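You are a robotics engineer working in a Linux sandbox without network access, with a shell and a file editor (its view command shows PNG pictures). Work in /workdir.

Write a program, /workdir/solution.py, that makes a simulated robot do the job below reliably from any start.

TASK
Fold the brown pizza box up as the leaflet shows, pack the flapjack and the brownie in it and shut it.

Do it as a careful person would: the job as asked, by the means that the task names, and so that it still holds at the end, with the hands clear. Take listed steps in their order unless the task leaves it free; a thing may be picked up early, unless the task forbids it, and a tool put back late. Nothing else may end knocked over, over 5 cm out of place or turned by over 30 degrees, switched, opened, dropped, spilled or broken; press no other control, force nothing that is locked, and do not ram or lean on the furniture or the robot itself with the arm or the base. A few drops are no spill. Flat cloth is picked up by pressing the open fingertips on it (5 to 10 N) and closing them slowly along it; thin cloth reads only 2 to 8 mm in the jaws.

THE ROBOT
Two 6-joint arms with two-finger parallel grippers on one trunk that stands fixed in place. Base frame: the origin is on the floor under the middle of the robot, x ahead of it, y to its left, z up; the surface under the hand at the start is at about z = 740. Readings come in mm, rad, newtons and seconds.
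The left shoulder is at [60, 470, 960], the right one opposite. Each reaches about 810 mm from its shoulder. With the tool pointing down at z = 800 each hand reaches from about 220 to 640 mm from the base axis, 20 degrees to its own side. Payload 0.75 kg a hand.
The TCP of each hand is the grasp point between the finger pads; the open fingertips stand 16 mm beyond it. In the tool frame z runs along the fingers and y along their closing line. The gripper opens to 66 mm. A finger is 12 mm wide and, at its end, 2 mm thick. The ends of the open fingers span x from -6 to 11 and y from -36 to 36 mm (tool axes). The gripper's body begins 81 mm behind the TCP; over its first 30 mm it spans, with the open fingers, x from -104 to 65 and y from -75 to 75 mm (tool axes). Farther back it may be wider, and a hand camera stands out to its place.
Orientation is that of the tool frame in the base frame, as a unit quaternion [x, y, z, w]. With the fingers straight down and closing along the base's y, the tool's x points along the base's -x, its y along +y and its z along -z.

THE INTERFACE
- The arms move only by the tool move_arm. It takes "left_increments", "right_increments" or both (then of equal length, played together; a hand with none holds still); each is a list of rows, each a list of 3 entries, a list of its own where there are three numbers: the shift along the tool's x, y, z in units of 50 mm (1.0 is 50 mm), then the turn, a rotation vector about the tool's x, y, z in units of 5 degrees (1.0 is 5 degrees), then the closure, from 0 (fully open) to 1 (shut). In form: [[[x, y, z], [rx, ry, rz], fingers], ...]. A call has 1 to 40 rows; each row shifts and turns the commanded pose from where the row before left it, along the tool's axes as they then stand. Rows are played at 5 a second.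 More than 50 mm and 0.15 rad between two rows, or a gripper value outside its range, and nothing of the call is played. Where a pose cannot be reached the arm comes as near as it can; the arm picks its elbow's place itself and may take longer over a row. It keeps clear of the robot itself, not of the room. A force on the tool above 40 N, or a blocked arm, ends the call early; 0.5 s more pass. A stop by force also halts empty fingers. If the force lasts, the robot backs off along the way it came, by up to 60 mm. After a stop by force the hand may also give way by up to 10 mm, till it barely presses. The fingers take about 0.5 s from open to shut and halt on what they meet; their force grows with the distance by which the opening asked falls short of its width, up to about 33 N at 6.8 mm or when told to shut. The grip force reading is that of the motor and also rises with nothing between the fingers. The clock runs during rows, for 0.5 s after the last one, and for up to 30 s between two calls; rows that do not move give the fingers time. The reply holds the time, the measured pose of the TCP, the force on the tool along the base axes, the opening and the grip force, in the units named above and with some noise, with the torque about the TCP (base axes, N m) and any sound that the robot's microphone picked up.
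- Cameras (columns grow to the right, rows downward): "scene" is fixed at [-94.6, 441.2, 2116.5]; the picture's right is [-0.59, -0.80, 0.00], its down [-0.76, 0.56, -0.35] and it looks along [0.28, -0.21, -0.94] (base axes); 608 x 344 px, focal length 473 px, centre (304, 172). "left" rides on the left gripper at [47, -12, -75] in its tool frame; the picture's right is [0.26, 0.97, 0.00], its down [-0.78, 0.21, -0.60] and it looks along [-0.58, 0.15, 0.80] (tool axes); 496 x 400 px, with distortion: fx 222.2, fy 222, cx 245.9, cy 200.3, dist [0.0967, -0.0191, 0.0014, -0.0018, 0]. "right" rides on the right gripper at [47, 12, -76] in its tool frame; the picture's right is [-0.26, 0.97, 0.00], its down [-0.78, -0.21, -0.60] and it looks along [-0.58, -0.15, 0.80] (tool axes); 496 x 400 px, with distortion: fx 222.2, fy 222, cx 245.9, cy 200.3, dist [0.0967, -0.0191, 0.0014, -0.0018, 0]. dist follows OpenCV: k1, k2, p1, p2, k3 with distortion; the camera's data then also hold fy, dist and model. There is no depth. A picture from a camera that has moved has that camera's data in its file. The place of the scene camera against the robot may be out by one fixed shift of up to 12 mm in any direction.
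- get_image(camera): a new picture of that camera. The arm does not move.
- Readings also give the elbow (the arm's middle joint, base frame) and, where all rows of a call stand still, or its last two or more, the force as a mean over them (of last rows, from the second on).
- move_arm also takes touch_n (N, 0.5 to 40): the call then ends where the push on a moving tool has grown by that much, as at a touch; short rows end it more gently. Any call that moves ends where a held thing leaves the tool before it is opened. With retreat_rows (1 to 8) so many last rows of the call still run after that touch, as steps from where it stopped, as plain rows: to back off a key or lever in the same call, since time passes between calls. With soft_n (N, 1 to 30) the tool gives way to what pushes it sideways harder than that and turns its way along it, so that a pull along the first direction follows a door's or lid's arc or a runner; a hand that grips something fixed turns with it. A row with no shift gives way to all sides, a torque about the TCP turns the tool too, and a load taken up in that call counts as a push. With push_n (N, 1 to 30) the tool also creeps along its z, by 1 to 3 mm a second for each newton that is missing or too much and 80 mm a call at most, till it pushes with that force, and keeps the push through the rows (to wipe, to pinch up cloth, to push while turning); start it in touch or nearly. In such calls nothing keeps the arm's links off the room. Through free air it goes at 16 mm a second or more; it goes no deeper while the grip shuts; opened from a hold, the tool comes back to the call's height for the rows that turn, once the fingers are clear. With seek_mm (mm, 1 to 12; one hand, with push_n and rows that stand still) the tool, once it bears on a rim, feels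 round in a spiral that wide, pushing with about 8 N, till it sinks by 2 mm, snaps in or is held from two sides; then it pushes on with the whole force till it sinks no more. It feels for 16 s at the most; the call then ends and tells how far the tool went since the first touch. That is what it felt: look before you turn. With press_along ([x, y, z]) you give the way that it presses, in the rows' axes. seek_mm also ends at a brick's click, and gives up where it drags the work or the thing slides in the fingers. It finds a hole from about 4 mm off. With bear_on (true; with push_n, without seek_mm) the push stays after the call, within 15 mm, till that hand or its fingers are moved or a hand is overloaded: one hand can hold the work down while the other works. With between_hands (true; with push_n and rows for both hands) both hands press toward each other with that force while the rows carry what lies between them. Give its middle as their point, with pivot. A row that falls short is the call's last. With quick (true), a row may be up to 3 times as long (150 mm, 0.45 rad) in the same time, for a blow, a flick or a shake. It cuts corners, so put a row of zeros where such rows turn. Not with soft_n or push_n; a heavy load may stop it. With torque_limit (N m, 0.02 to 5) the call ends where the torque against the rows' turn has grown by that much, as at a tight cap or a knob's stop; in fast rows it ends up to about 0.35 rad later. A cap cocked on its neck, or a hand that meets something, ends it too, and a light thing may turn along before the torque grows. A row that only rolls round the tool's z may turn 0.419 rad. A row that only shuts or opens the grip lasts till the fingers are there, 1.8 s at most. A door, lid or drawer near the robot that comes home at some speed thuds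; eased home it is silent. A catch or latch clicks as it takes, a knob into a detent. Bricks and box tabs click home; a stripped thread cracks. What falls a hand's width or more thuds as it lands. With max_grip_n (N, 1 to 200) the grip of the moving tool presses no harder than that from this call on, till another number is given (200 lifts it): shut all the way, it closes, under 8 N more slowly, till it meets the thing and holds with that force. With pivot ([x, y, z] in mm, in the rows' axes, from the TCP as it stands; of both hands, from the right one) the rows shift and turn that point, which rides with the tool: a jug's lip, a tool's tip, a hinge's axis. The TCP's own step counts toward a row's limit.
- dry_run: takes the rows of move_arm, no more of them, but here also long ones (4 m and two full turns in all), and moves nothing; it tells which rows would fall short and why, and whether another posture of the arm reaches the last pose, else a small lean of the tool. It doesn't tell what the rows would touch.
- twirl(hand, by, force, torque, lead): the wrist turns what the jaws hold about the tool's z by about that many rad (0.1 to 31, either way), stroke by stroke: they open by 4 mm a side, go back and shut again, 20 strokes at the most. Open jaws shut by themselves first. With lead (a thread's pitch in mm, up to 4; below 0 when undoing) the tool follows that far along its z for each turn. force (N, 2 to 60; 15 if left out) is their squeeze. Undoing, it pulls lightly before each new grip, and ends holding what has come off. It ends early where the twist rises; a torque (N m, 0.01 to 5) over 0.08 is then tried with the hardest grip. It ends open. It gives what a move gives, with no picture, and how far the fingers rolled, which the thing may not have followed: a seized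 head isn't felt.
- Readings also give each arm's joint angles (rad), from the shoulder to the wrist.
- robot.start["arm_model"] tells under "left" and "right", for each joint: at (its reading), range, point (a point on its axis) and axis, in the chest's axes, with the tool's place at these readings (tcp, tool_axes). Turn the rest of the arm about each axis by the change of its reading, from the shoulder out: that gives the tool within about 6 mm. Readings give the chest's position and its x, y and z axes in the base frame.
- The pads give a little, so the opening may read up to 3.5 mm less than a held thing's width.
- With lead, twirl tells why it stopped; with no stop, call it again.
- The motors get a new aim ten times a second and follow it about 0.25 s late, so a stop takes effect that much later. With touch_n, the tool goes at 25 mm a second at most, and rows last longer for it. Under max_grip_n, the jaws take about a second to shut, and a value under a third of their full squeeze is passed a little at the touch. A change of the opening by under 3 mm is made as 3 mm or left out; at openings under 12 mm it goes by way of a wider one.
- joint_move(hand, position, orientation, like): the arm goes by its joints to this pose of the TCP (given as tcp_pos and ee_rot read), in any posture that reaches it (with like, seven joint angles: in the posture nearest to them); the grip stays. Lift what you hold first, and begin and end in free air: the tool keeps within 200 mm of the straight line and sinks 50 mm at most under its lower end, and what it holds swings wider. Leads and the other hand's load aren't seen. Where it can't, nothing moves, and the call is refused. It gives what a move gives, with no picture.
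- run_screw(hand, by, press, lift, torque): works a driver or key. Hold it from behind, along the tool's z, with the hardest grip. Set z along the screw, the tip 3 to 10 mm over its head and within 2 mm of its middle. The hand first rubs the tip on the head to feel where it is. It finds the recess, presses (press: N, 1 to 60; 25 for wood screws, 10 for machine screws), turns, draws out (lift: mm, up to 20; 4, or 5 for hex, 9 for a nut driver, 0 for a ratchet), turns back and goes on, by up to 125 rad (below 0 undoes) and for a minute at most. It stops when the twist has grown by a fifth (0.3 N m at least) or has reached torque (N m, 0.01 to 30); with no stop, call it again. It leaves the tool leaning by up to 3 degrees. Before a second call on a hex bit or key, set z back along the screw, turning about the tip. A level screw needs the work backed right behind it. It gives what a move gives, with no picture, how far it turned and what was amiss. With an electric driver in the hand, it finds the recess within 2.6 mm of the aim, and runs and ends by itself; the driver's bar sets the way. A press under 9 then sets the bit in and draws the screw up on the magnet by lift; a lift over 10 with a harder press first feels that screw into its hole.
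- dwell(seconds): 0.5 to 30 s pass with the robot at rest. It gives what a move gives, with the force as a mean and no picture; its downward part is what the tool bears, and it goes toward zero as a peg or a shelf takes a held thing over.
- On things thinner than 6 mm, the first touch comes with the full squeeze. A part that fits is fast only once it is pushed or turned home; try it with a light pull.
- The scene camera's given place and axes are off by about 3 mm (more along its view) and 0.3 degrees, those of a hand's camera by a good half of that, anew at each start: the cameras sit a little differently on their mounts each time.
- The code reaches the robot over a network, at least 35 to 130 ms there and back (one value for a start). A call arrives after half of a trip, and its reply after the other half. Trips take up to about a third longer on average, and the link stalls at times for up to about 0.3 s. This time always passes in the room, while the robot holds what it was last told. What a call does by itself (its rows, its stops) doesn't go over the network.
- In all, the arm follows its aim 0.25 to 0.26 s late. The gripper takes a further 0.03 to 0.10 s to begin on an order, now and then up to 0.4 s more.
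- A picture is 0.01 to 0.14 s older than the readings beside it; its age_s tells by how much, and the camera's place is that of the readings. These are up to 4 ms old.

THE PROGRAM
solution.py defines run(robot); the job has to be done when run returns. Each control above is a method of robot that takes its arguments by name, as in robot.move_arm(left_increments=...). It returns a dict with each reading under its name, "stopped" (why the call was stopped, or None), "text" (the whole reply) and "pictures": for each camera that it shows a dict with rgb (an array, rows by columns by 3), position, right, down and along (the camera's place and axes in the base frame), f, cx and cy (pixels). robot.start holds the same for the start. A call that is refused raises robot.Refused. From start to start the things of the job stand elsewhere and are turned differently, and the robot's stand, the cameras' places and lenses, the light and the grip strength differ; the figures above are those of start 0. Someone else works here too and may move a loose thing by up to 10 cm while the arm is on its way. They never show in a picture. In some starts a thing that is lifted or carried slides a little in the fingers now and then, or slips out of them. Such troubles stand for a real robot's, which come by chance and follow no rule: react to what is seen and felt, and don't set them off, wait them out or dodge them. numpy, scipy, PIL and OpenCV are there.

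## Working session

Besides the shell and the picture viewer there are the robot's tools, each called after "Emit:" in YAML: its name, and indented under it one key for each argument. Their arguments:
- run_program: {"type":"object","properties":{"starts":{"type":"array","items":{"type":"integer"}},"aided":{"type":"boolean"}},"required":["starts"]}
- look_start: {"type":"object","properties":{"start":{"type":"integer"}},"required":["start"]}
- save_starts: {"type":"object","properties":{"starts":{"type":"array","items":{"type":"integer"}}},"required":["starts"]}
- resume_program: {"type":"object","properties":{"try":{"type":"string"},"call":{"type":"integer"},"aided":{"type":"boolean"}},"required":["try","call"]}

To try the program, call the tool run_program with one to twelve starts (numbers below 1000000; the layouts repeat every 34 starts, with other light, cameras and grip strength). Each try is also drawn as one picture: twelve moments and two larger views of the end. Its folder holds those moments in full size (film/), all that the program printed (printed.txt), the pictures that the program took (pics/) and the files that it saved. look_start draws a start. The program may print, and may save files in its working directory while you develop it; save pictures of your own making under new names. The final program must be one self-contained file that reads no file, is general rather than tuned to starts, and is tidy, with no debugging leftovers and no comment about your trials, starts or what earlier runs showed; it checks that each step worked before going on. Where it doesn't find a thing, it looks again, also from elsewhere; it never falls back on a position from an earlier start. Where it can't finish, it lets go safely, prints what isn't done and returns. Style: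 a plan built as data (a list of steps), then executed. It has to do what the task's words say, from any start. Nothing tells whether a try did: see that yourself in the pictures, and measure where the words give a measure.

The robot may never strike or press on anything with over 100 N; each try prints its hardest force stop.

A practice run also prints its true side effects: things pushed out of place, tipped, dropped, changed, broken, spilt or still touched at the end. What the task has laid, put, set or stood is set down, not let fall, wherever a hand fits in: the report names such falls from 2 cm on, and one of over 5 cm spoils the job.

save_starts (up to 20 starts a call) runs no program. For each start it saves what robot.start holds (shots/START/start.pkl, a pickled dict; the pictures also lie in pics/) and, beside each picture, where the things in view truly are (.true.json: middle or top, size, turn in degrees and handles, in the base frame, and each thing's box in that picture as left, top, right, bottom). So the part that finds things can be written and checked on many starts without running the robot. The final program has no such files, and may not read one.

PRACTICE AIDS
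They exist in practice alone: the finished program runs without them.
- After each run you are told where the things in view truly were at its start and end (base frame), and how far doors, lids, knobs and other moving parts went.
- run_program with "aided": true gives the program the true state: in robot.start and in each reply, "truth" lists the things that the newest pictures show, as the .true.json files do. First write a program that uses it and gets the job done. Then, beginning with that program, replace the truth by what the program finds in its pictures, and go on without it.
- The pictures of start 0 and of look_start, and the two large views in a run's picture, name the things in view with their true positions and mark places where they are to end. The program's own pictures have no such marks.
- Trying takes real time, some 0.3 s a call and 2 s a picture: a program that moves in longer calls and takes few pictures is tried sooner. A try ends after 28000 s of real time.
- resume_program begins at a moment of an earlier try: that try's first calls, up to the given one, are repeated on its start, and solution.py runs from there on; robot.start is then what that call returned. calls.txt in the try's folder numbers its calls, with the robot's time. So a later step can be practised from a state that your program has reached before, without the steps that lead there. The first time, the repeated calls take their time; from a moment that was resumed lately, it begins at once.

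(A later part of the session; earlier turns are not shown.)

```bash
cd /workdir; ls; wc -l dev/*; cat dev/kin.py
```

```text
dev
pics
runs
shots
solution.py
start0
   64 dev/arm.py
    9 dev/base.py
   21 dev/exp.py
   55 dev/flatfit.py
   60 dev/kin.py
    2 dev/lg.sh
    1 dev/mk.sh
   17 dev/mont.py
  187 dev/ops0.py
   20 dev/util.py
  436 total
import numpy as np
from scipy.spatial.transform import Rotation as Rot
np.set_printoptions(precision=2,suppress=True,linewidth=200)
def rotv(v):
    v=np.asarray(v,float); a=np.linalg.norm(v)
    if a<1e-12: return np.eye(3)
    x,y,z=v/a; K=np.array([[0,-z,y],[z,0,-x],[-y,x,0]])
    return np.eye(3)+np.sin(a)*K+(1-np.cos(a))*K@K
def logr(R): return Rot.from_matrix(R).as_rotvec()
def T(p,R):
    M=np.eye(4);M[:3,:3]=R;M[:3,3]=p;return M
USE=[0,1,3,4,5,6]
class Kin:
    def __init__(s,m,chest):
        s.at=np.array(m['at'])[USE]; s.rng=np.array(m['range'])[USE]
        s.pt=np.array(m['point'])[USE]+chest; s.ax=np.array(m['axis'])[USE]; s.ax/=np.linalg.norm(s.ax,axis=1)[:,None]
        s.T0=T(np.array(m['tcp'])+chest,Rot.from_matrix(np.array(m['tool_axes']).T).as_matrix())
    def chain(s,q):
        M=np.eye(4);pts=[];axs=[]
        for j in range(6):
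            pts.append(M[:3,:3]@s.pt[j]+M[:3,3]);axs.append(M[:3,:3]@s.ax[j])
            R=rotv(s.ax[j]*(q[j]-s.at[j])); M=M@T(s.pt[j]-R@s.pt[j],R)
        return M@s.T0,np.array(pts),np.array(axs)
    def fk(s,q): return s.chain(q)[0]
    def jac(s,q):
        M,p,a=s.chain(q); return M,np.vstack([np.cross(a,M[:3,3]-p).T,a.T])
    def ik(s,G,q):
        q=np.array(q,float);W=np.array([1,1,1,200,200,200.])
        for i in range(60):
            M,J=s.jac(q); e=np.r_[G[:3,3]-M[:3,3],logr(G[:3,:3]@M[:3,:3].T)]*W
            if np.linalg.norm(e)<0.01: break
            J=J*W[:,None]; d=np.linalg.solve(J.T@J+25*np.eye(6),J.T@e); d*=min(1,0.4/np.abs(d).max())
            q=np.clip(q+d,s.rng[:,0],s.rng[:,1])
        return q,np.linalg.norm(e)
    def postures(s,G):
        """Both elbow-up joint solutions (wrist bent either way) for the tool pose G."""
        side=-s.ax[0,2]; w=G[:3,3]-199.8*G[:3,2]-s.pt[1]
        r=np.hypot(w[0],w[1]); d=np.hypot(r,w[2])
        if not 120<d<604: return []
        rise=np.arctan2(w[2],r); up=rise+np.arccos((305.9**2+d*d-300**2)/(2*305.9*d)); fore=rise-np.arccos((300**2+d*d-305.9**2)/(600*d))
        q1=1.375-up; q=np.array([-side*np.arctan2(w[1],w[0]),q1,np.pi/2-fore-q1,0,0,0])
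        M,p,a=s.chain(q); z=a[3]; y=a[4]; F=np.array([np.cross(y,z),y,z]).T
        e=Rot.from_matrix(F.T@G[:3,:3]@M[:3,:3].T@F).as_euler('ZYZ'); out=[]
        for e in (e,np.array([e[0]+np.pi,-e[1],e[2]+np.pi])):
            q[3:]=(e*[1,1,np.sign(a[5]@z)]+np.pi)%(2*np.pi)-np.pi
            if (q>s.rng[:,0]).all() and (q<s.rng[:,1]).all(): out.append(q.copy())
        return out
def pose(r,h): return T(r[h+'_tcp_pos'],Rot.from_quat(r[h+'_ee_rot']).as_matrix())
def joints(r,h): return np.array(r[h+'_joint angles'])[USE]
def row(A,B,g):
    D=np.linalg.inv(A)@B; return [(D[:3,3]/50).tolist(),(np.degrees(logr(D[:3,:3]))/5).tolist(),float(g)]
def interp(A,B,n):
    rv=logr(A[:3,:3].T@B[:3,:3])
    return [T(A[:3,3]+(B[:3,3]-A[:3,3])*k/n,A[:3,:3]@rotv(rv*k/n)) for k in range(1,n+1)]
def steps(A,B,mm=30,rad=0.12):
    return interp(A,B,max(1,int(np.ceil(max(np.linalg.norm(B[:3,3]-A[:3,3])/mm,np.linalg.norm(logr(A[:3,:3].T@B[:3,:3]))/rad)))))
def orient(az,tilt,roll=0):
    "fingers lean toward azimuth az by tilt from straight down; roll 0: closing line level and across az"
    Rz=rotv([0,0,np.radians(az)])
    return Rz@rotv([0,-np.radians(tilt),0])@np.diag([-1.,1,-1])@rotv([0,0,np.radians(roll)])
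```

```bash
cd /workdir; cat dev/arm.py dev/exp.py; cat dev/mk.sh dev/lg.sh
```

```text
SAG=np.array([0,-2.6,-3.0,-6,-3,0])*1e-3
PLAY=np.array([4.2,0.7,2.5,3.4,3.0,6.0])*1e-3
PLAY_LOAD=np.array([0,1.6,2.2,0,0,0])*1e-3
GIVE=np.array([11,4.5,4.7,10,9.5,50])*1e-3
TIP=T([5,0,16],np.eye(3))
inv=np.linalg.inv
class Arm:
    def __init__(s,robot,name):
        s.robot=robot;s.name=name;s.kin=Kin(robot.start['arm_model'][name],np.array([0,0,960.]))
        s.off=np.zeros(6);s.fix=np.eye(4);s.grip=0.;s.cmd=None;s.way=np.zeros(6);s.read(robot.start);s.goal=s.tip();s.qgoal=s.q;s.trim=np.zeros(6);s.load=np.zeros(3)
    def read(s,r):
        s.M=pose(r,s.name);s.q,_=s.kin.ik(s.M,joints(r,s.name));s.force=np.array(r[s.name+'_wrist_force']);s.width=r[s.name+'_grip_width']
    def tip(s): return s.kin.fk(s.q+s.off)@s.fix@TIP
    def weight(s,q):
        M,p,a=s.kin.chain(q);ms=[(p[1]+p[2])/2,(p[2]+p[4])/2,M[:3,3]-M[:3,2]*120]
        return np.array([sum(np.cross(c-p[j],[0,0,-9.8*m])@a[j] for c,m,f in zip(ms,(.8,.8,.9),(1,3,5)) if f>=j)/1e3 for j in range(6)])
    def solve(s,G,q):
        q,e=s.kin.ik(G@inv(TIP)@inv(s.fix),q+s.off); return q-s.off,e
    def command(s,q):
        g=s.weight(q);M,J=s.kin.jac(q);tau=(J[:3].T@s.load+J[3:].T@np.cross(M[:3,:3]@TIP[:3,3],s.load))/1e3
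        return s.kin.fk(q+SAG*g+GIVE*tau+s.way*(PLAY+PLAY_LOAD*np.abs(g))+s.trim)
    def rows(s,poses,grip=None,load=None):
        out=[];l0=s.load;l1=l0 if load is None else np.array(load,float)
        if grip is not None: s.grip=grip
        for k,G in enumerate(poses):
            s.load=l0+(l1-l0)*(k+1)/len(poses)
            q,e=s.solve(G,s.qgoal)
            if e>1: print('UNREACHABLE',s.name,G[:3,3],round(e,1))
            s.way=np.clip(s.way+(q-s.qgoal)/0.002,-1,1);s.qgoal=q;s.goal=G
            C=s.command(q)
            for P in steps(s.cmd,C,48,0.145): out.append(row(s.cmd,P,s.grip));s.cmd=P
        return out
    def path(s,goals,mm=20,rad=0.1):
        P=[];A=s.goal
        for G in goals: P+=steps(A,G,mm,rad);A=G
        return P
class Rig:
    def __init__(s,robot):
        s.robot=robot;s.L=Arm(robot,'left');s.R=Arm(robot,'right');s.r=robot.start;s.jumping=False
    def take(s,r):
        s.r=r;s.L.read(r);s.R.read(r)
        with open('trace.txt','a') as f:
            for a in (s.L,s.R):
                if a.cmd is not None and not s.jumping: print(a.name,r['time_s'],*np.r_[a.kin.ik(a.cmd,a.q)[0],a.q,a.force,r[a.name+'_wrist_torque'],a.load,a.way].round(5),file=f)
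        if r['stopped']: print('STOPPED',r['stopped'])
        for line in r['text'].split('\n'):
            if line and not line.startswith(('left_','right_','time_s','chest','left joints','right joints','stops so far','stopped')): print('TEXT',r['time_s'],line[:200])
    def play(s,rows,**kw):
        n=max(len(v) for v in rows.values())
        for a,v in rows.items(): v+=[[[0,0,0],[0,0,0],a.grip]]*(n-len(v))
        for i in range(0,n,40): s.take(s.robot.move_arm(**{a.name+'_increments':v[i:i+40] for a,v in rows.items()},**kw))
    def go(s,a,*goals,mm=20,grip=None,load=None,**kw): s.play({a:a.rows(a.path(goals,mm),grip,load)},**kw)
    def jump(s,a,G,seed=None):
        qs=[q-a.off for q in a.kin.postures(G@inv(TIP)@inv(a.fix))]
        if not qs: print('NO IK',a.name,G[:3,3]);raise RuntimeError
        q,e=a.solve(G,min(qs,key=lambda q:abs(q[3])) if seed is None else seed)
        a.way=np.sign(q-a.q);C=a.command(q)
        a.cmd=C
        s.take(s.robot.joint_move(hand=a.name,position=C[:3,3].tolist(),orientation=Rot.from_matrix(C[:3,:3]).as_quat().tolist(),like=np.insert(q,2,0).tolist()))
        a.cmd=C;a.goal=G;a.qgoal=q
    def press(s,a,G,force):
        s.go(a,T(G[:3,3]+[0,0,8],G[:3,:3]));s.go(a,T(G[:3,3]+[0,0,-3],G[:3,:3]),mm=4);s.go(a,a.goal,a.goal,load=[0,0,-force])
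    def snap(s,*cams):
        for c in cams: s.r=s.r|s.robot.get_image(camera=c)
REF={'':(0,0),'right side':(86.5,0),'left side':(-86.5,0),'back wall':(0,91.5),'front wall':(0,-91.5)}
SHORT={'right side':'RS','left side':'LS','back wall':'BW','front wall':'FW','inner wall':'IW','wall top':'WT','lid':'LID','right back ear':'rbe','left back ear':'lbe','right front ear':'rfe','left front ear':'lfe','lid flap':'FL','right lid wing':'rw','left lid wing':'lw'}
def true_frame(truth):
    t={x['name'][16:]:x for x in truth if x['name'].startswith('brown pizza box')}
    A=np.array([REF[k] for k in REF if k in t]);B=np.array([t[k].get('pivot',t[k]['centre'])[:2] for k in REF if k in t])
    if len(A)<2: return T(np.r_[t['']['centre'][:2],740],rotv([0,0,np.radians(t['']['yaw'])]))
    a=A-A.mean(0);b=B-B.mean(0);ang=np.arctan2((a[:,0]*b[:,1]-a[:,1]*b[:,0]).sum(),(a*b).sum());R=rotv([0,0,ang])
    return T(np.r_[B.mean(0)-R[:2,:2]@A.mean(0),740],R)
def state(truth):
    t={x['name'][16:]:x for x in truth if x['name'].startswith('brown pizza box')}
    b=t.get('');return (f"box{b['centre']} yaw{b['yaw']} tilt{b['tilt']} " if b else '')+' '.join(f"{SHORT[k]}={t[k]['now']:.0f}" for k in SHORT if k in t and abs(t[k]['now'])>.5)
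CAL12={'left':[-27,21,-30,24,72,5,15,1,-71,7,1,-5],'right':[-14,5,1,13,21,13,-5,15,-9,-1,-1,13]}
def cal12(rig):
    for a in(rig.L,rig.R):
        x=np.array(CAL12[a.name])/1e3;a.off=x[:6];a.fix=T(x[6:9]*100,rotv(x[9:12]));a.goal=a.tip();a.cmd=a.command(a.q);a.grip=float(a.width<30)
def aim(az,tilt,push):
    "fingers toward az by tilt; tool +y as near to the push azimuth as can be"
    d=orient(az,tilt)[:,2];n=np.array([np.cos(np.radians(push)),np.sin(np.radians(push)),0]);h=np.cross([0,0,1],n)
    y=np.cross(h,d);y*=np.sign(y@n)/np.linalg.norm(y);return np.array([np.cross(y,d),y,d]).T
def ang(truth,name):
    return next((x['now'] for x in truth if x['name']=='brown pizza box '+name),None)
cd /workdir; cat dev/kin.py dev/arm.py dev/exp.py dev/ops0.py /tmp/e.py > solution.py
#!/bin/bash
cd /workdir; d=$(ls -d runs/* | tail -1); cat $d/log.txt | sed 's/  */ /g' | sed 's/ [rl][bf]e=\(79\|8[0-9]\|9[01]\)//g' | cut -c1-${1:-160}; head -12 $d/printed.txt | cut -c1-200; tail -1 $d/calls.txt
```

```bash
cd /workdir; cat dev/ops0.py; echo ------; cat /tmp/e.py
```

```text
UP=np.array([0,0,1.])
def unit(v): return np.asarray(v,float)/np.linalg.norm(v)
def leaning(lean,side,flip=1):
    "hinge frame (x = push): fingers lean toward x and y; tool y = flip * push"
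    d=unit([np.tan(np.radians(lean)),np.tan(np.radians(side)),-1]);y=unit(np.cross([0,1,0],d));y*=flip*np.sign(y[0])
    return np.array([np.cross(y,d),y,d]).T
def hinge(u,v,push): return T([u,v,0],rotv([0,0,np.radians(push)]))
class X:
    def __init__(s,robot):
        s.robot=robot;s.g=Rig(robot);cal12(s.g);s.log=open('log.txt','w');s.B=None;s.pt=np.zeros(3);s.F=np.eye(4)
    def look(s,*cams):
        s.g.snap(*cams);s.B=true_frame(s.g.r['truth'])
    def at(s,a): return (inv(s.F)@a.tip()@T(s.pt,np.eye(3)))[:3,3]
    def show(s,tag,a): print(s.g.r['time_s'],tag,s.at(a).round(1),'F',s.F[:3,:3].T@a.force,state(s.g.r['truth']).replace(', 741.0','').replace('tilt0 ','')[3:],s.g.r['stopped'] or '',file=s.log,flush=True)
    def P(s,u,v,z,az,tilt,roll=0): return s.B@T([u,v,z],orient(az,tilt,roll))
    def up(s,a,h=90,**kw):
        s.g.go(a,a.goal,load=[0,0,0]);s.g.go(a,T(np.r_[a.goal[:2,3],740+h],a.goal[:3,:3]),**kw)
    def park(s,a):
        sg=1 if a.name=='left' else -1;s.up(a,150);s.g.jump(a,T([330,sg*260,920],orient(-sg*45,10)))
    def hold(s,a,u,v,az,tilt,roll=0,f=26,side=(0,0)):
        g=s.g;g.jump(a,s.P(u,v,110,az,tilt,roll));g.go(a,s.P(u,v,20,az,tilt,roll),grip=1);g.press(a,s.P(u,v,6,az,tilt,roll),f)
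        if any(side): g.go(a,a.goal,load=s.B[:3,:3]@[side[0],side[1],-f])
    def drag(s,a,to):
        g=s.g;d=np.r_[to,0]-np.r_[s.B[:2,3],0];g.go(a,a.tip(),load=[0,0,-5]);g.go(a,T(a.goal[:3,3]+d,a.goal[:3,:3]),mm=8,load=unit(d)*4+[0,0,-5]);g.go(a,a.tip(),load=[0,0,0])
    def setup(s,H,O,flip):
        s.F=F=s.B@H;s.pt=pt=np.array([-5*np.sign(O[2,0])*(abs(O[2,0])>.05),-34*flip,0])
        def Q(x,z): return F@T([x,0,z],O)@T(-pt,np.eye(3))
        def A(th,r): t=np.radians(th);return Q(-r*np.cos(t),r*np.sin(t))
        def ld(th,f,ft=0): t=np.radians(th);return F[:3,:3]@[f*np.cos(t)+ft*np.sin(t),0,-f*np.sin(t)+ft*np.cos(t)]
        return Q,A,ld
    def lift(s,a,Q,A,ld,r,N,top,lead,step=5):
        g=s.g
        g.go(a,Q(-r-14,a.goal[2,3]-740),Q(-r-12,20));g.go(a,Q(-r-9,4),mm=12);g.go(a,Q(-r-9,0))
        g.go(a,Q(-r,0),mm=3);g.go(a,a.goal,a.goal,a.goal,load=ld(0,N)+[0,0,-1]);s.show('push',a)
        for k in range(16):
            p=s.at(a);th=np.degrees(np.arctan2(p[2],-p[0]));rad=np.hypot(p[2],p[0])
            if rad<r-22 or th>top: break
            g.go(a,A(th+step*57/r,rad),mm=3,load=ld(th+lead,N,(min(0.33*(th+lead+3),5)+2)*min(1,57/r)));s.show(f' th{th:.0f}',a)
        s.show('lifted',a);return th,rad
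    def crease(s,a,H,r,O,flip,top,N=20,wait=7):
        g=s.g;Q,A,ld=s.setup(H,O,flip)
        g.jump(a,Q(-r-12,90));a.grip=0
        th,rad=s.lift(a,Q,A,ld,r,N,23,0);g.take(s.robot.dwell(seconds=3))
        g.go(a,A(th,r+18),load=[0,0,0]);s.show('off',a)
        th,rad=s.lift(a,Q,A,ld,r,N*.7,28,10,8);rr=r-12
        g.go(a,A(50,rr),load=ld(50,0,4),mm=8)
        g.go(a,*[A(t,rr) for t in np.arange(58,top,8)],A(top,rr),mm=10,load=ld(top,0,4));s.show('over',a)
        g.take(s.robot.dwell(seconds=wait));s.show('held',a)
        g.go(a,*[A(t,rr) for t in np.arange(top,top*.58-15,-10)],load=[0,0,0]);s.show('back',a)
        g.go(a,Q(s.at(a)[0]-8,r+30));s.show('free',a)
    def front(s,a,side,flip):
        g=s.g;H=hinge(0,-91.5,90);O=leaning(10,side,flip);Q,A,ld=s.setup(H,O,flip);r=120
        g.jump(a,Q(-r-12,90));a.grip=0
        th,rad=s.lift(a,Q,A,ld,r,11,28,0,8);g.take(s.robot.dwell(seconds=3))
        g.go(a,A(th,r+25),load=[0,0,0]);s.show('off',a)
        th,rad=s.lift(a,Q,A,ld,r,7,25,10,14)
        g.go(a,A(45,100),load=ld(45,0,2));s.show('45',a)
        g.go(a,A(60,100),A(75,100),load=ld(75,0,2));s.show('75',a)
        g.go(a,A(95,100),load=ld(90,0,2));g.take(s.robot.dwell(seconds=3));s.show('95',a);s.look('scene','left','right')
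        g.go(a,A(70,100),A(45,105),A(42,150),Q(-150,140),load=[0,0,0]);s.show('free',a)
    def roll(s,a,side,flip):
        g=s.g;s.F=F=s.B@hinge(0,-91.5,90)
        def to(x,z,w,lean,f=0,**kw):
            s.pt=np.array([0,flip*w/2,0]);g.go(a,F@T([x,0,z],leaning(lean,side,flip))@T(-s.pt,np.eye(3)),mm=10,grip=1-w/66,load=F[:3,:3]@np.array(f if f else [0,0,0]),**kw);s.show(f'roll {x} {z} {w}',a)
        to(-110,140,66,10);to(-100,80,66,10);to(-50,92,66,10,[2,0,1]);to(-5,100,66,10,[2,0,0]);to(33,88,66,10,[3,0,-2]);s.look('left','right')
        to(45,60,66,10,[2,0,-4]);s.look('left','right');to(43,42,58,10,[0,0,-4]);to(38,33,42,8,[2,0,-4]);s.look('left','right')
        to(28,26,30,4,[3,0,-3]);to(18,22,20,0,[4,0,-1]);to(9,22,4,0,[4,0,0]);g.go(a,a.goal,a.goal,a.goal,grip=1);s.show('squeezed',a);print(a.width,file=s.log);s.look('left','right')
        to(12,22,22,0);to(12,100,22,0);s.look('left','right','scene');s.show('rolled',a)
    def ear(s,a,su,sv,O,top=108,r=44,z=20,wait=6):
        g=s.g;s.F=s.B;s.pt=np.zeros(3)
        def A(th,z=z): t=np.radians(th);return s.B@T([su*(86.5+z*.17-r*np.sin(t)),sv*(88.3+r*np.cos(t)),z],O)
        g.jump(a,A(-70,100));g.go(a,A(-70),grip=1);s.show('ear',a)
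        for lo,hi in((-50,60),(60,top)):
            g.go(a,*[A(t) for t in np.linspace(lo,hi,8)],mm=10);s.show(f'ear{hi}',a)
        g.take(s.robot.dwell(seconds=wait));s.show('held',a)
        g.go(a,*[A(t) for t in np.arange(top,25,-15)]);g.go(a,A(30,100));s.show('free',a)
    def twist(s,a,su,sv,flip,top=140,r=40,z=30,wait=7,wall=86,t0=0):
        g=s.g;s.F=s.B;s.pt=np.zeros(3)
        W=s.B@T([su*86.5,sv*88.3,1.5],rotv([0,su*np.radians(90-wall),0]))
        O=np.array([[0,flip,0],[flip,0,0],[0,0,-1.]])
        def A(th,z=z): return W@T([0,0,0],rotv([0,0,su*sv*np.radians(th)]))@T([0,sv*r,z],O)
        pass
        g.jump(a,A(t0,100));g.go(a,A(t0),grip=.2);s.show('ear',a)
        g.go(a,a.goal,a.goal,grip=1);s.show(f'pinch {a.width}',a)
        for lo,hi in((t0+10,70),(80,top)):
            g.go(a,*[A(t) for t in np.linspace(lo,hi,7)],mm=10);s.show(f'ear{hi} {a.width}',a)
        g.take(s.robot.dwell(seconds=wait));s.show('held',a)
        g.go(a,*[A(t) for t in np.linspace(top,80,6)]);s.show('back',a);g.go(a,a.goal,a.goal,grip=.6);g.go(a,A(80,100));s.show('free',a)
    def flick(s,a,Q,A,ld,r,N,top,n=6,z0=-1.5):
        g=s.g
        g.go(a,Q(-r-14,a.goal[2,3]-740),Q(-r-12,20));g.go(a,Q(-r-9,4),mm=12);g.go(a,Q(-r-9,z0))
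        g.go(a,Q(-r,z0),mm=3);g.go(a,Q(-r,0),Q(-r,0),load=ld(0,N));s.show('push',a);rad=-s.at(a)[0]
        rows=[]
        for t in np.linspace(0,top,n+1)[1:]: rows+=a.rows([A(t,rad)],load=ld(t,N,min(4,t/3)+1.5))
        g.play({a:rows});s.show('flick',a);p=s.at(a)
        return np.degrees(np.arctan2(p[2],-p[0])),np.hypot(p[2],p[0])
    def front(s,a,side,flip):
        g=s.g;O=leaning(10,side,flip);Q,A,ld=s.setup(hinge(0,-152,90),O,flip);r=59.5
        g.jump(a,Q(-r-12,90));a.grip=0
        th,rad=s.flick(a,Q,A,ld,r,18,45,8)
        g.go(a,A(th,r+25),load=[0,0,0]);s.show('off',a)
        Q,A,ld=s.setup(hinge(0,-91.5,90),O,flip)
        g.go(a,Q(-140,60),Q(-140,20),Q(-135,3));g.go(a,Q(-112,1),mm=6);s.show('under',a)
        g.go(a,A(10,108),A(25,102),A(45,100),load=ld(45,0,2),mm=10);s.show('45',a)
        g.go(a,A(60,100),A(75,100),load=ld(75,0,2));s.show('75',a)
        g.go(a,A(95,100),load=ld(90,0,2));g.take(s.robot.dwell(seconds=3));s.show('95',a);s.look('scene','left','right')
        g.go(a,A(70,100),A(45,105),A(42,150),Q(-150,140),load=[0,0,0]);s.show('free',a)
    def over(s,a,H,O,flip,top,rr=48,wait=7):
        g=s.g;Q,A,ld=s.setup(H,O,flip)
        g.jump(a,Q(-45,100));a.grip=0;g.go(a,A(45,rr+5))
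        g.go(a,*[A(t,rr) for t in np.arange(58,135,8)],A(135,rr),mm=10,load=ld(135,0,4));s.show('135',a)
        g.go(a,A(142,rr),A(top,rr),load=ld(top,0,10));s.show('top',a);f=10
        for k in range(4):
            p=s.at(a);th=np.degrees(np.arctan2(p[2],-p[0]))
            if th>top-1.5: break
            f+=4;g.go(a,a.goal,load=ld(top,0,f));s.show(f'more th{th:.0f} f{f}',a)
        g.take(s.robot.dwell(seconds=wait));s.show('held',a)
        g.go(a,*[A(t,rr) for t in np.arange(top,70,-10)],load=[0,0,0]);s.show('back',a)
        g.go(a,Q(s.at(a)[0]-8,90));s.show('free',a)
    def roll(s,a,side,flip,rho=20):
        g=s.g;s.F=F=s.B@hinge(0,-91.5,90)
        def to(x,z,w,lean,f=0,**kw):
            s.pt=np.array([0,flip*w/2,0]);g.go(a,F@T([x,0,z],leaning(lean,side,flip))@T(-s.pt,np.eye(3)),mm=8,grip=1-w/66,load=F[:3,:3]@np.array(f if f else [0,0,0]),**kw);s.show(f'roll {x:.0f} {z:.0f} {w}',a)
        to(-110,140,66,10);to(-95,75,66,10);to(-50,78,66,10,[2,0,1]);to(-3,58.6+rho,66,10,[4,0,0])
        for t in (20,40,60,80,100,115):
            t=np.radians(t);to(rho*np.sin(t),58.6+rho*np.cos(t),66,10,[12*np.cos(t),0,-12*np.sin(t)])
        g.take(s.robot.dwell(seconds=5));s.show('held',a)
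        to(26,38,66,8,[-3,0,-6]);to(28,28,66,4,[-3,0,-3]);to(16,22,66,0,[-4,0,-1]);g.snap('left')
        s.pt=np.zeros(3);G=F@T([3.5,0,22],leaning(0,side,flip));g.go(a,G,grip=.6,load=[0,0,0]);s.show('half',a);g.go(a,G,G,G,G,grip=1);s.show('squeezed',a);print(a.width,file=s.log);s.look('left','right')
        g.go(a,G,G,G,grip=.6);s.up(a,100);s.look('left','right','scene');s.show('rolled',a)
    def front(s,a,b,side,flip):
        g=s.g;O=np.array([[0,-1,0],[-1,0,0],[0,0,-1.]]);W=lambda z:s.B@T([-86.5,10,z],O)
        g.jump(b,W(100));g.go(b,W(30),grip=.3);g.go(b,b.goal,b.goal,grip=1)
        P=s.B@T([0,372,0],np.eye(3));g.go(b,P@T([0,0,0],rotv([-np.radians(4.5),0,0]))@inv(P)@W(30),mm=6);s.show('lifted',b)
        s.F=F=s.B@hinge(0,-91.5,90);s.pt=np.array([0,-flip*33,0])
        def Q(x,z,lean): return F@T([x,0,z],leaning(lean,side,flip))@T(-s.pt,np.eye(3))
        def A(th,r,lean): t=np.radians(th);return Q(-r*np.cos(t),r*np.sin(t),lean)
        g.jump(a,Q(-175,60,50));a.grip=0;g.go(a,Q(-165,8,50),Q(-100,8,50),Q(-95,18,50),mm=10);s.show('under',a);s.look('right','scene')
        s.B=F@inv(hinge(0,-91.5,90))
        g.go(b,W(32),mm=6);g.go(b,b.goal,b.goal,b.goal,grip=.3);g.go(b,W(100));s.show('down',a)
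        s.hold(b,0,30,-90,25,-90,f=20,side=(0,-3));s.show('held',a)
        g.go(a,A(25,95,45),A(45,92,35),A(60,90,25),A(75,90,15),mm=10);s.show('75',a)
        g.go(a,A(92,90,10));g.take(s.robot.dwell(seconds=3));s.show('92',a)
        g.go(a,A(70,90,10),A(45,105,10),A(42,150,10),Q(-150,140,10));s.show('free',a);s.look('right','scene')
    def roll(s,a,side,flip,rho=24):
        g=s.g;s.F=F=s.B@hinge(0,-91.5,90)
        def to(x,z,w,lean,f=0,**kw):
            s.pt=np.array([0,flip*w/2,0]);g.go(a,F@T([x,0,z],leaning(lean,side,flip))@T(-s.pt,np.eye(3)),mm=8,grip=1-w/66,load=F[:3,:3]@np.array(f if f else [0,0,0]),**kw);s.show(f'roll {x:.0f} {z:.0f} {w}',a)
        to(-110,140,66,25);to(-95,70,66,25);to(-50,75,66,25,[2,0,0]);to(-3,58.6+rho,66,25,[4,0,0])
        for t in (20,40,60,80,100,120):
            t=np.radians(t);to(rho*np.sin(t),58.6+rho*np.cos(t),66,25 if t<.5 else 15,[6*np.cos(t)+2,0,-6*np.sin(t)])
        to(28,36,66,8,[0,0,-4]);to(28,28,66,4,[0,0,-3]);g.snap('left')
        s.pt=np.zeros(3);G=F@T([3.5,0,22],leaning(0,side,flip));g.go(a,F@T([8,0,24],leaning(0,side,flip)),grip=.4,load=[0,0,0]);s.show('half',a);g.go(a,G,G,G,G,grip=1);s.show('squeezed',a);print(a.width,file=s.log);s.look('left','right')
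        g.go(a,G,G,G,grip=.6);s.up(a,100);s.look('left','right','scene');s.show('rolled',a)
    def carry(s,a,su,v,flip,to,yaw):
        g=s.g;O=np.array([[0,flip,0],[flip,0,0],[0,0,-1.]]);W=lambda B,z:B@T([su*86.5,v,z],O);B2=T([*to,740],rotv([0,0,np.radians(yaw)]))
        g.jump(a,W(s.B,100));g.go(a,W(s.B,32),grip=.3);g.go(a,a.goal,a.goal,grip=1)
        g.go(a,W(s.B,35),W(B2,35),W(B2,32),mm=12);g.go(a,a.goal,a.goal,a.goal,grip=.3);g.go(a,W(B2,100))
    def crease(s,a,H,r,O,flip,top,N=18,wait=7,peak=50):
        g=s.g;Q,A,ld=s.setup(H,O,flip)
        g.jump(a,Q(-r-12,90));a.grip=0
        th,rad=s.flick(a,Q,A,ld,r,N,peak,8)
        g.go(a,A(th,r+22),load=[0,0,0]);s.show('off',a);rr=r-12
        g.go(a,Q(-r-14,35),Q(-r-12,3),A(3,r));g.go(a,A(15,r-4),A(30,r-9),A(45,rr),load=ld(45,0,3),mm=6);s.show('45',a)
        g.go(a,*[A(t,rr) for t in np.arange(55,top,8)],A(top,rr),mm=10,load=ld(top,0,5));s.show('over',a)
        g.take(s.robot.dwell(seconds=wait));s.show('held',a)
        g.go(a,*[A(t,rr) for t in np.arange(top,top*.58-15,-10)],load=[0,0,0])
        g.go(a,Q(s.at(a)[0]-8,r+30));s.show('free',a)
    def shut(s,a,b):
        g=s.g;s.F=s.B;s.pt=np.zeros(3);B=s.B
        Rx=lambda d:T([0,0,0],rotv([np.radians(d),0,0]));Tv=lambda v,z=0,u=0:T([u,v,z],np.eye(3))
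        def lid(bw,l): return B@Tv(91.5,1.5)@Rx(bw)@Tv(57.1)@Rx(l)
        O=np.array([[0,-1,0],[-1,0,0],[0,0,-1.]]);W=lambda z:B@Tv(-50,32,-86.5)@Rx(25)@T([0,0,z],-O*[1,1,-1])
        g.jump(b,W(70));g.go(b,W(0),grip=.3);g.go(b,b.goal,b.goal,grip=1,load=[0,0,-5]);s.show('pinch',b)
        K=lambda bw,l,z=0:lid(bw,l)@Tv(130,22+z,-82)@Rx(-20)@T([0,0,0],O)
        g.jump(a,K(0,0,70));g.go(a,K(0,0),grip=.3);g.go(a,a.goal,a.goal,grip=1)
        g.go(a,*[K(t,min(t/5,8)) for t in range(5,56,5)],mm=15);s.show('raised',a);g.take(s.robot.dwell(seconds=4))
        g.go(a,*[K(t,0) for t in range(50,29,-5)]);g.go(a,a.goal,a.goal,grip=.3);g.go(a,K(30,0,70));s.look('scene','left');s.show('free',a)
        def P(bw,l,r,off,tilt): return T((lid(bw,l)@Tv(r,-1.5-off))[:3,3],B[:3,:3]@orient(-90,tilt,0))
        g.jump(a,P(25,0,250,0,70));g.go(a,P(22,0,230,12,70),P(24,0,150,12,75),grip=1);s.show('under',a)
        for bw,l,r,tilt in((40,5,150,75),(60,8,140,70),(80,8,130,60),(90,15,125,55),(90,30,125,45),(90,45,125,35)):
            g.go(a,P(bw,l,r,0,tilt),mm=12);s.show(f'push {bw} {l}',a)
        g.go(b,b.goal,b.goal,grip=.3,load=[0,0,0]);g.go(b,W(80));s.park(b);s.look('scene','right')
        for l,r,tilt in((60,130,30),(70,135,25),(76,140,25),(82,140,25),(90,140,25)):
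            g.go(a,P(90,l,r,0,tilt),mm=6);s.show(f'push {l}',a)
        for f in (5,12): g.go(a,a.goal,a.goal,load=[0,0,-f]);s.show(f'press {f}',a)
        g.take(s.robot.dwell(seconds=8));s.up(a,160);s.park(a);g.take(s.robot.dwell(seconds=5));s.look('scene','left','right');s.show('shut',a)
------
def run(robot):
    x=X(robot);g=x.g;L,R=g.L,g.R;x.look('scene','left','right')
    x.carry(R,-1,-20,1,(385,-105),0);x.look('scene','right')
    x.hold(R,20,215,75,38,side=(-9,0));x.look('scene','right')
    x.crease(L,hinge(-82,232,0),50,leaning(8,15,-1),-1,135);x.park(L);x.look('scene','right')
    x.up(R);x.carry(R,-1,-20,1,(390,30),0);x.park(R);x.look('scene','right','left')
    x.shut(L,R)
```

```bash
cd /workdir; dev/lg.sh; grep -n "" runs/035*/calls.txt | sed -n '400,470p' | cut -c1-110
```

```text
590.0 push [-51.4 -1.1 3.3] F [-16.6 4. -1.5] [386.0, -105.0, 742.0] yaw0.0 RS=90 LS=90 FW=90 IW=99 WT=80 FL=103 rw=90 lw=1 
592.2 flick [-37.7 -0.8 37.5] F [-12.8 -0.2 4.8] [385.0, -104.0, 742.0] yaw0.0 RS=90 LS=90 FW=90 IW=99 WT=80 FL=103 rw=90 lw=45 
593.1 off [-51. 2.4 50.4] F [ 1.3 -2.4 -0.9] [385.0, -104.0, 742.0] yaw0.0 RS=90 LS=90 FW=90 IW=99 WT=80 FL=103 rw=90 lw=18 
596.7 45 [-31.7 -0.7 27.1] F [-5.9 3.6 -2.5] [385.0, -104.0, 742.0] yaw0.0 RS=90 LS=90 FW=90 IW=99 WT=80 FL=103 rw=90 lw=51 
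598.2 over [-19.6 -1.3 35.2] F [-11.3 7.6 1.2] [385.0, -104.0, 742.0] yaw0.0 RS=90 LS=90 FW=90 IW=99 WT=80 FL=103 rw=90 lw=69 
605.8 held [-18.5 -1.8 35.3] F [-11.6 7.4 0.8] [385.0, -104.0, 742.0] yaw0.0 RS=90 LS=90 FW=90 IW=99 WT=80 FL=103 rw=90 lw=70 
608.3 free [-31.6 1.6 77.7] F [ 1.1 -1.7 -1.5] [391.0, -105.0, 742.0] yaw-3.0 RS=90 LS=90 FW=90 IW=99 WT=80 FL=103 rw=90 lw=39 
637.9 pinch [-84.8 -48.2 31.6] F [-0.1 -2.3 8.2] [391.0, 32.0, 742.0] yaw0.0 RS=90 LS=90 FW=90 IW=99 WT=80 FL=103 rw=90 lw=39 
647.6 raised [-81.1 163.3 173.9] F [-1.4 2.9 -0.1] [391.0, 32.0, 742.0] yaw0.0 RS=90 LS=90 FW=90 IW=99 WT=80 FL=94 rw=90 lw=31 
656.9 free [-82.4 207.5 173.9] F [ 0.4 0. -1.1] [391.0, 32.0, 742.0] yaw0.0 RS=90 LS=90 FW=90 WT=80 FL=94 rw=90 lw=31 
663.2 under [ 1.8 287. 74.1] F [1.7 0.9 1. ] [391.0, 32.0, 742.0] yaw0.0 RS=90 LS=90 FW=90 WT=80 FL=94 rw=90 lw=31 
665.2 push 40 5 [ 0.2 243.6 142.2] F [ 2.7 0.1 -0.6] [391.0, 32.0, 742.0] yaw0.0 RS=90 LS=90 FW=90 WT=80 FL=94 rw=90 lw=31 
667.2 push 60 8 [ 0.4 174.2 180. ] F [-0.2 0.9 -0.9] [391.0, 32.0, 742.0] yaw0.0 RS=90 LS=90 FW=90 WT=80 FL=94 rw=90 lw=31 
669.0 push 80 8 [ 0.8 108.7 187.4] F [ 0.1 0.4 -1.2] [391.0, 32.0, 742.0] yaw0.0 RS=90 LS=90 FW=90 WT=80 FL=94 rw=90 lw=31 
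670.4 push 90 15 [ 1. 61.4 181. ] F [-1.8 0.8 0.3] [391.0, 32.0, 742.0] yaw0.0 RS=90 LS=90 FW=90 WT=80 FL=94 rw=90 lw=31 
671.7 push 90 30 [ 2.1 31.2 169.1] F [-2.2 2.7 0.3] [391.0, 32.0, 742.0] yaw0.0 RS=90 LS=90 FW=90 WT=80 FL=94 rw=90 lw=31 
673.0 push 90 45 [ 0.6 5.2 149.4] F [-1.5 1.7 0.3] [391.0, 33.0, 742.0] yaw0.0 RS=90 LS=90 FW=90 WT=80 FL=94 rw=90 lw=31 
681.7 push 60 [ 0.4 -19.6 125.5] F [-1.8 2. -1.6] [392.0, 31.0, 742.0] yaw0.0 RS=90 LS=90 FW=90 WT=80 FL=94 rw=90 lw=31 
683.1 push 70 [ 0.4 -34. 106.7] F [-1.5 2.7 1.1] [392.0, 31.0, 742.0] yaw0.0 RS=90 LS=90 FW=90 WT=80 FL=94 rw=90 lw=31 
684.3 push 76 [ 2.6 -44. 94.6] F [-2.3 2.4 0.1] [392.0, 31.0, 742.0] yaw0.0 RS=90 LS=90 FW=90 WT=80 FL=94 rw=90 lw=31 
685.4 push 82 [ 3.8 -48.2 81.5] F [-1. 1.8 0.6] [392.0, 31.0, 742.0] yaw0.0 RS=90 LS=90 FW=90 WT=80 FL=94 rw=90 lw=31 
686.8 push 90 [ 1.2 -48.5 59.6] F [-1.5 0.8 0.9] [392.0, 31.0, 742.0] yaw0.0 RS=90 LS=90 FW=90 WT=80 FL=94 rw=90 lw=31 
687.8 press 5 [ -1.3 -46.2 51. ] F [0.8 0.1 1.5] [392.0, 31.0, 742.0] yaw0.0 RS=90 LS=90 FW=90 WT=80 FL=94 rw=90 lw=31 
688.8 press 12 [ -6.3 -40.7 36.4] F [0. 0.7 0. ] [392.0, 31.0, 742.0] yaw0.0 RS=90 LS=90 FW=90 WT=80 FL=94 rw=90 lw=31 
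708.6 shut [-59.5 228.6 179.2] F [ 2.1 -0.5 -0.3] [392.0, 31.0, 742.0] yaw0.0 RS=90 LS=90 FW=90 IW=99 WT=80 FL=94 rw=90 lw=31 
TEXT 598.2 left hand out of reach, approached as far as the arm can: row 5 (row 5: the arm would meet the other arm; short by 5.0 mm and 0.0 rad)
STOPPED stopped in row 4 (right hand): the force on the tool passed its limit at 42 N (the readings are from after the stop); the commanded pose is now the measured one
498 708.8 s get_image
400:400 563.0 s get_image
401:401 563.0 s get_image
402:402 563.1 s get_image
403:403 563.2 s get_image
404:404 563.2 s get_image
405:405 566.0 s joint_move
406:406 567.5 s move_arm
407:407 568.6 s move_arm
408:408 570.2 s move_arm
409:409 571.8 s move_arm
410:410 573.2 s move_arm
411:411 573.2 s get_image
412:412 573.3 s get_image
413:413 576.3 s joint_move
414:414 577.8 s move_arm
415:415 578.6 s move_arm
416:416 579.8 s move_arm
417:417 580.7 s move_arm
418:418 581.5 s move_arm
419:419 581.6 s get_image
420:420 581.6 s get_image
421:421 584.6 s joint_move
422:422 586.1 s move_arm
423:423 587.1 s move_arm
424:424 587.9 s move_arm
425:425 589.0 s move_arm
426:426 590.0 s move_arm
427:427 592.2 s move_arm
428:428 593.1 s move_arm
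429:429 594.7 s move_arm
430:430 596.7 s move_arm
431:431 598.2 s move_arm
432:432 605.8 s dwell
433:433 607.1 s move_arm
434:434 608.3 s move_arm
435:435 609.1 s move_arm
436:436 610.4 s move_arm
437:437 613.3 s joint_move
438:438 613.3 s get_image
439:439 613.4 s get_image
440:440 614.5 s move_arm
441:441 616.1 s move_arm
442:442 619.2 s joint_move
443:443 620.5 s move_arm
444:444 621.7 s move_arm
445:445 624.9 s move_arm
446:446 626.2 s move_arm
447:447 627.6 s move_arm
448:448 628.4 s move_arm
449:449 629.5 s move_arm
450:450 632.4 s joint_move
451:451 632.5 s get_image
452:452 632.5 s get_image
453:453 632.6 s get_image
454:454 635.0 s joint_move
455:455 636.4 s move_arm
456:456 637.9 s move_arm
457:457 639.8 s joint_move
458:458 641.2 s move_arm
459:459 642.6 s move_arm
460:460 647.6 s move_arm
461:461 652.2 s dwell
462:462 654.2 s move_arm
463:463 655.5 s move_arm
464:464 656.9 s move_arm
465:465 657.0 s get_image
466:466 657.0 s get_image
467:467 661.5 s joint_move
468:468 663.2 s move_arm
469:469 665.2 s move_arm
470:470 667.2 s move_arm
```

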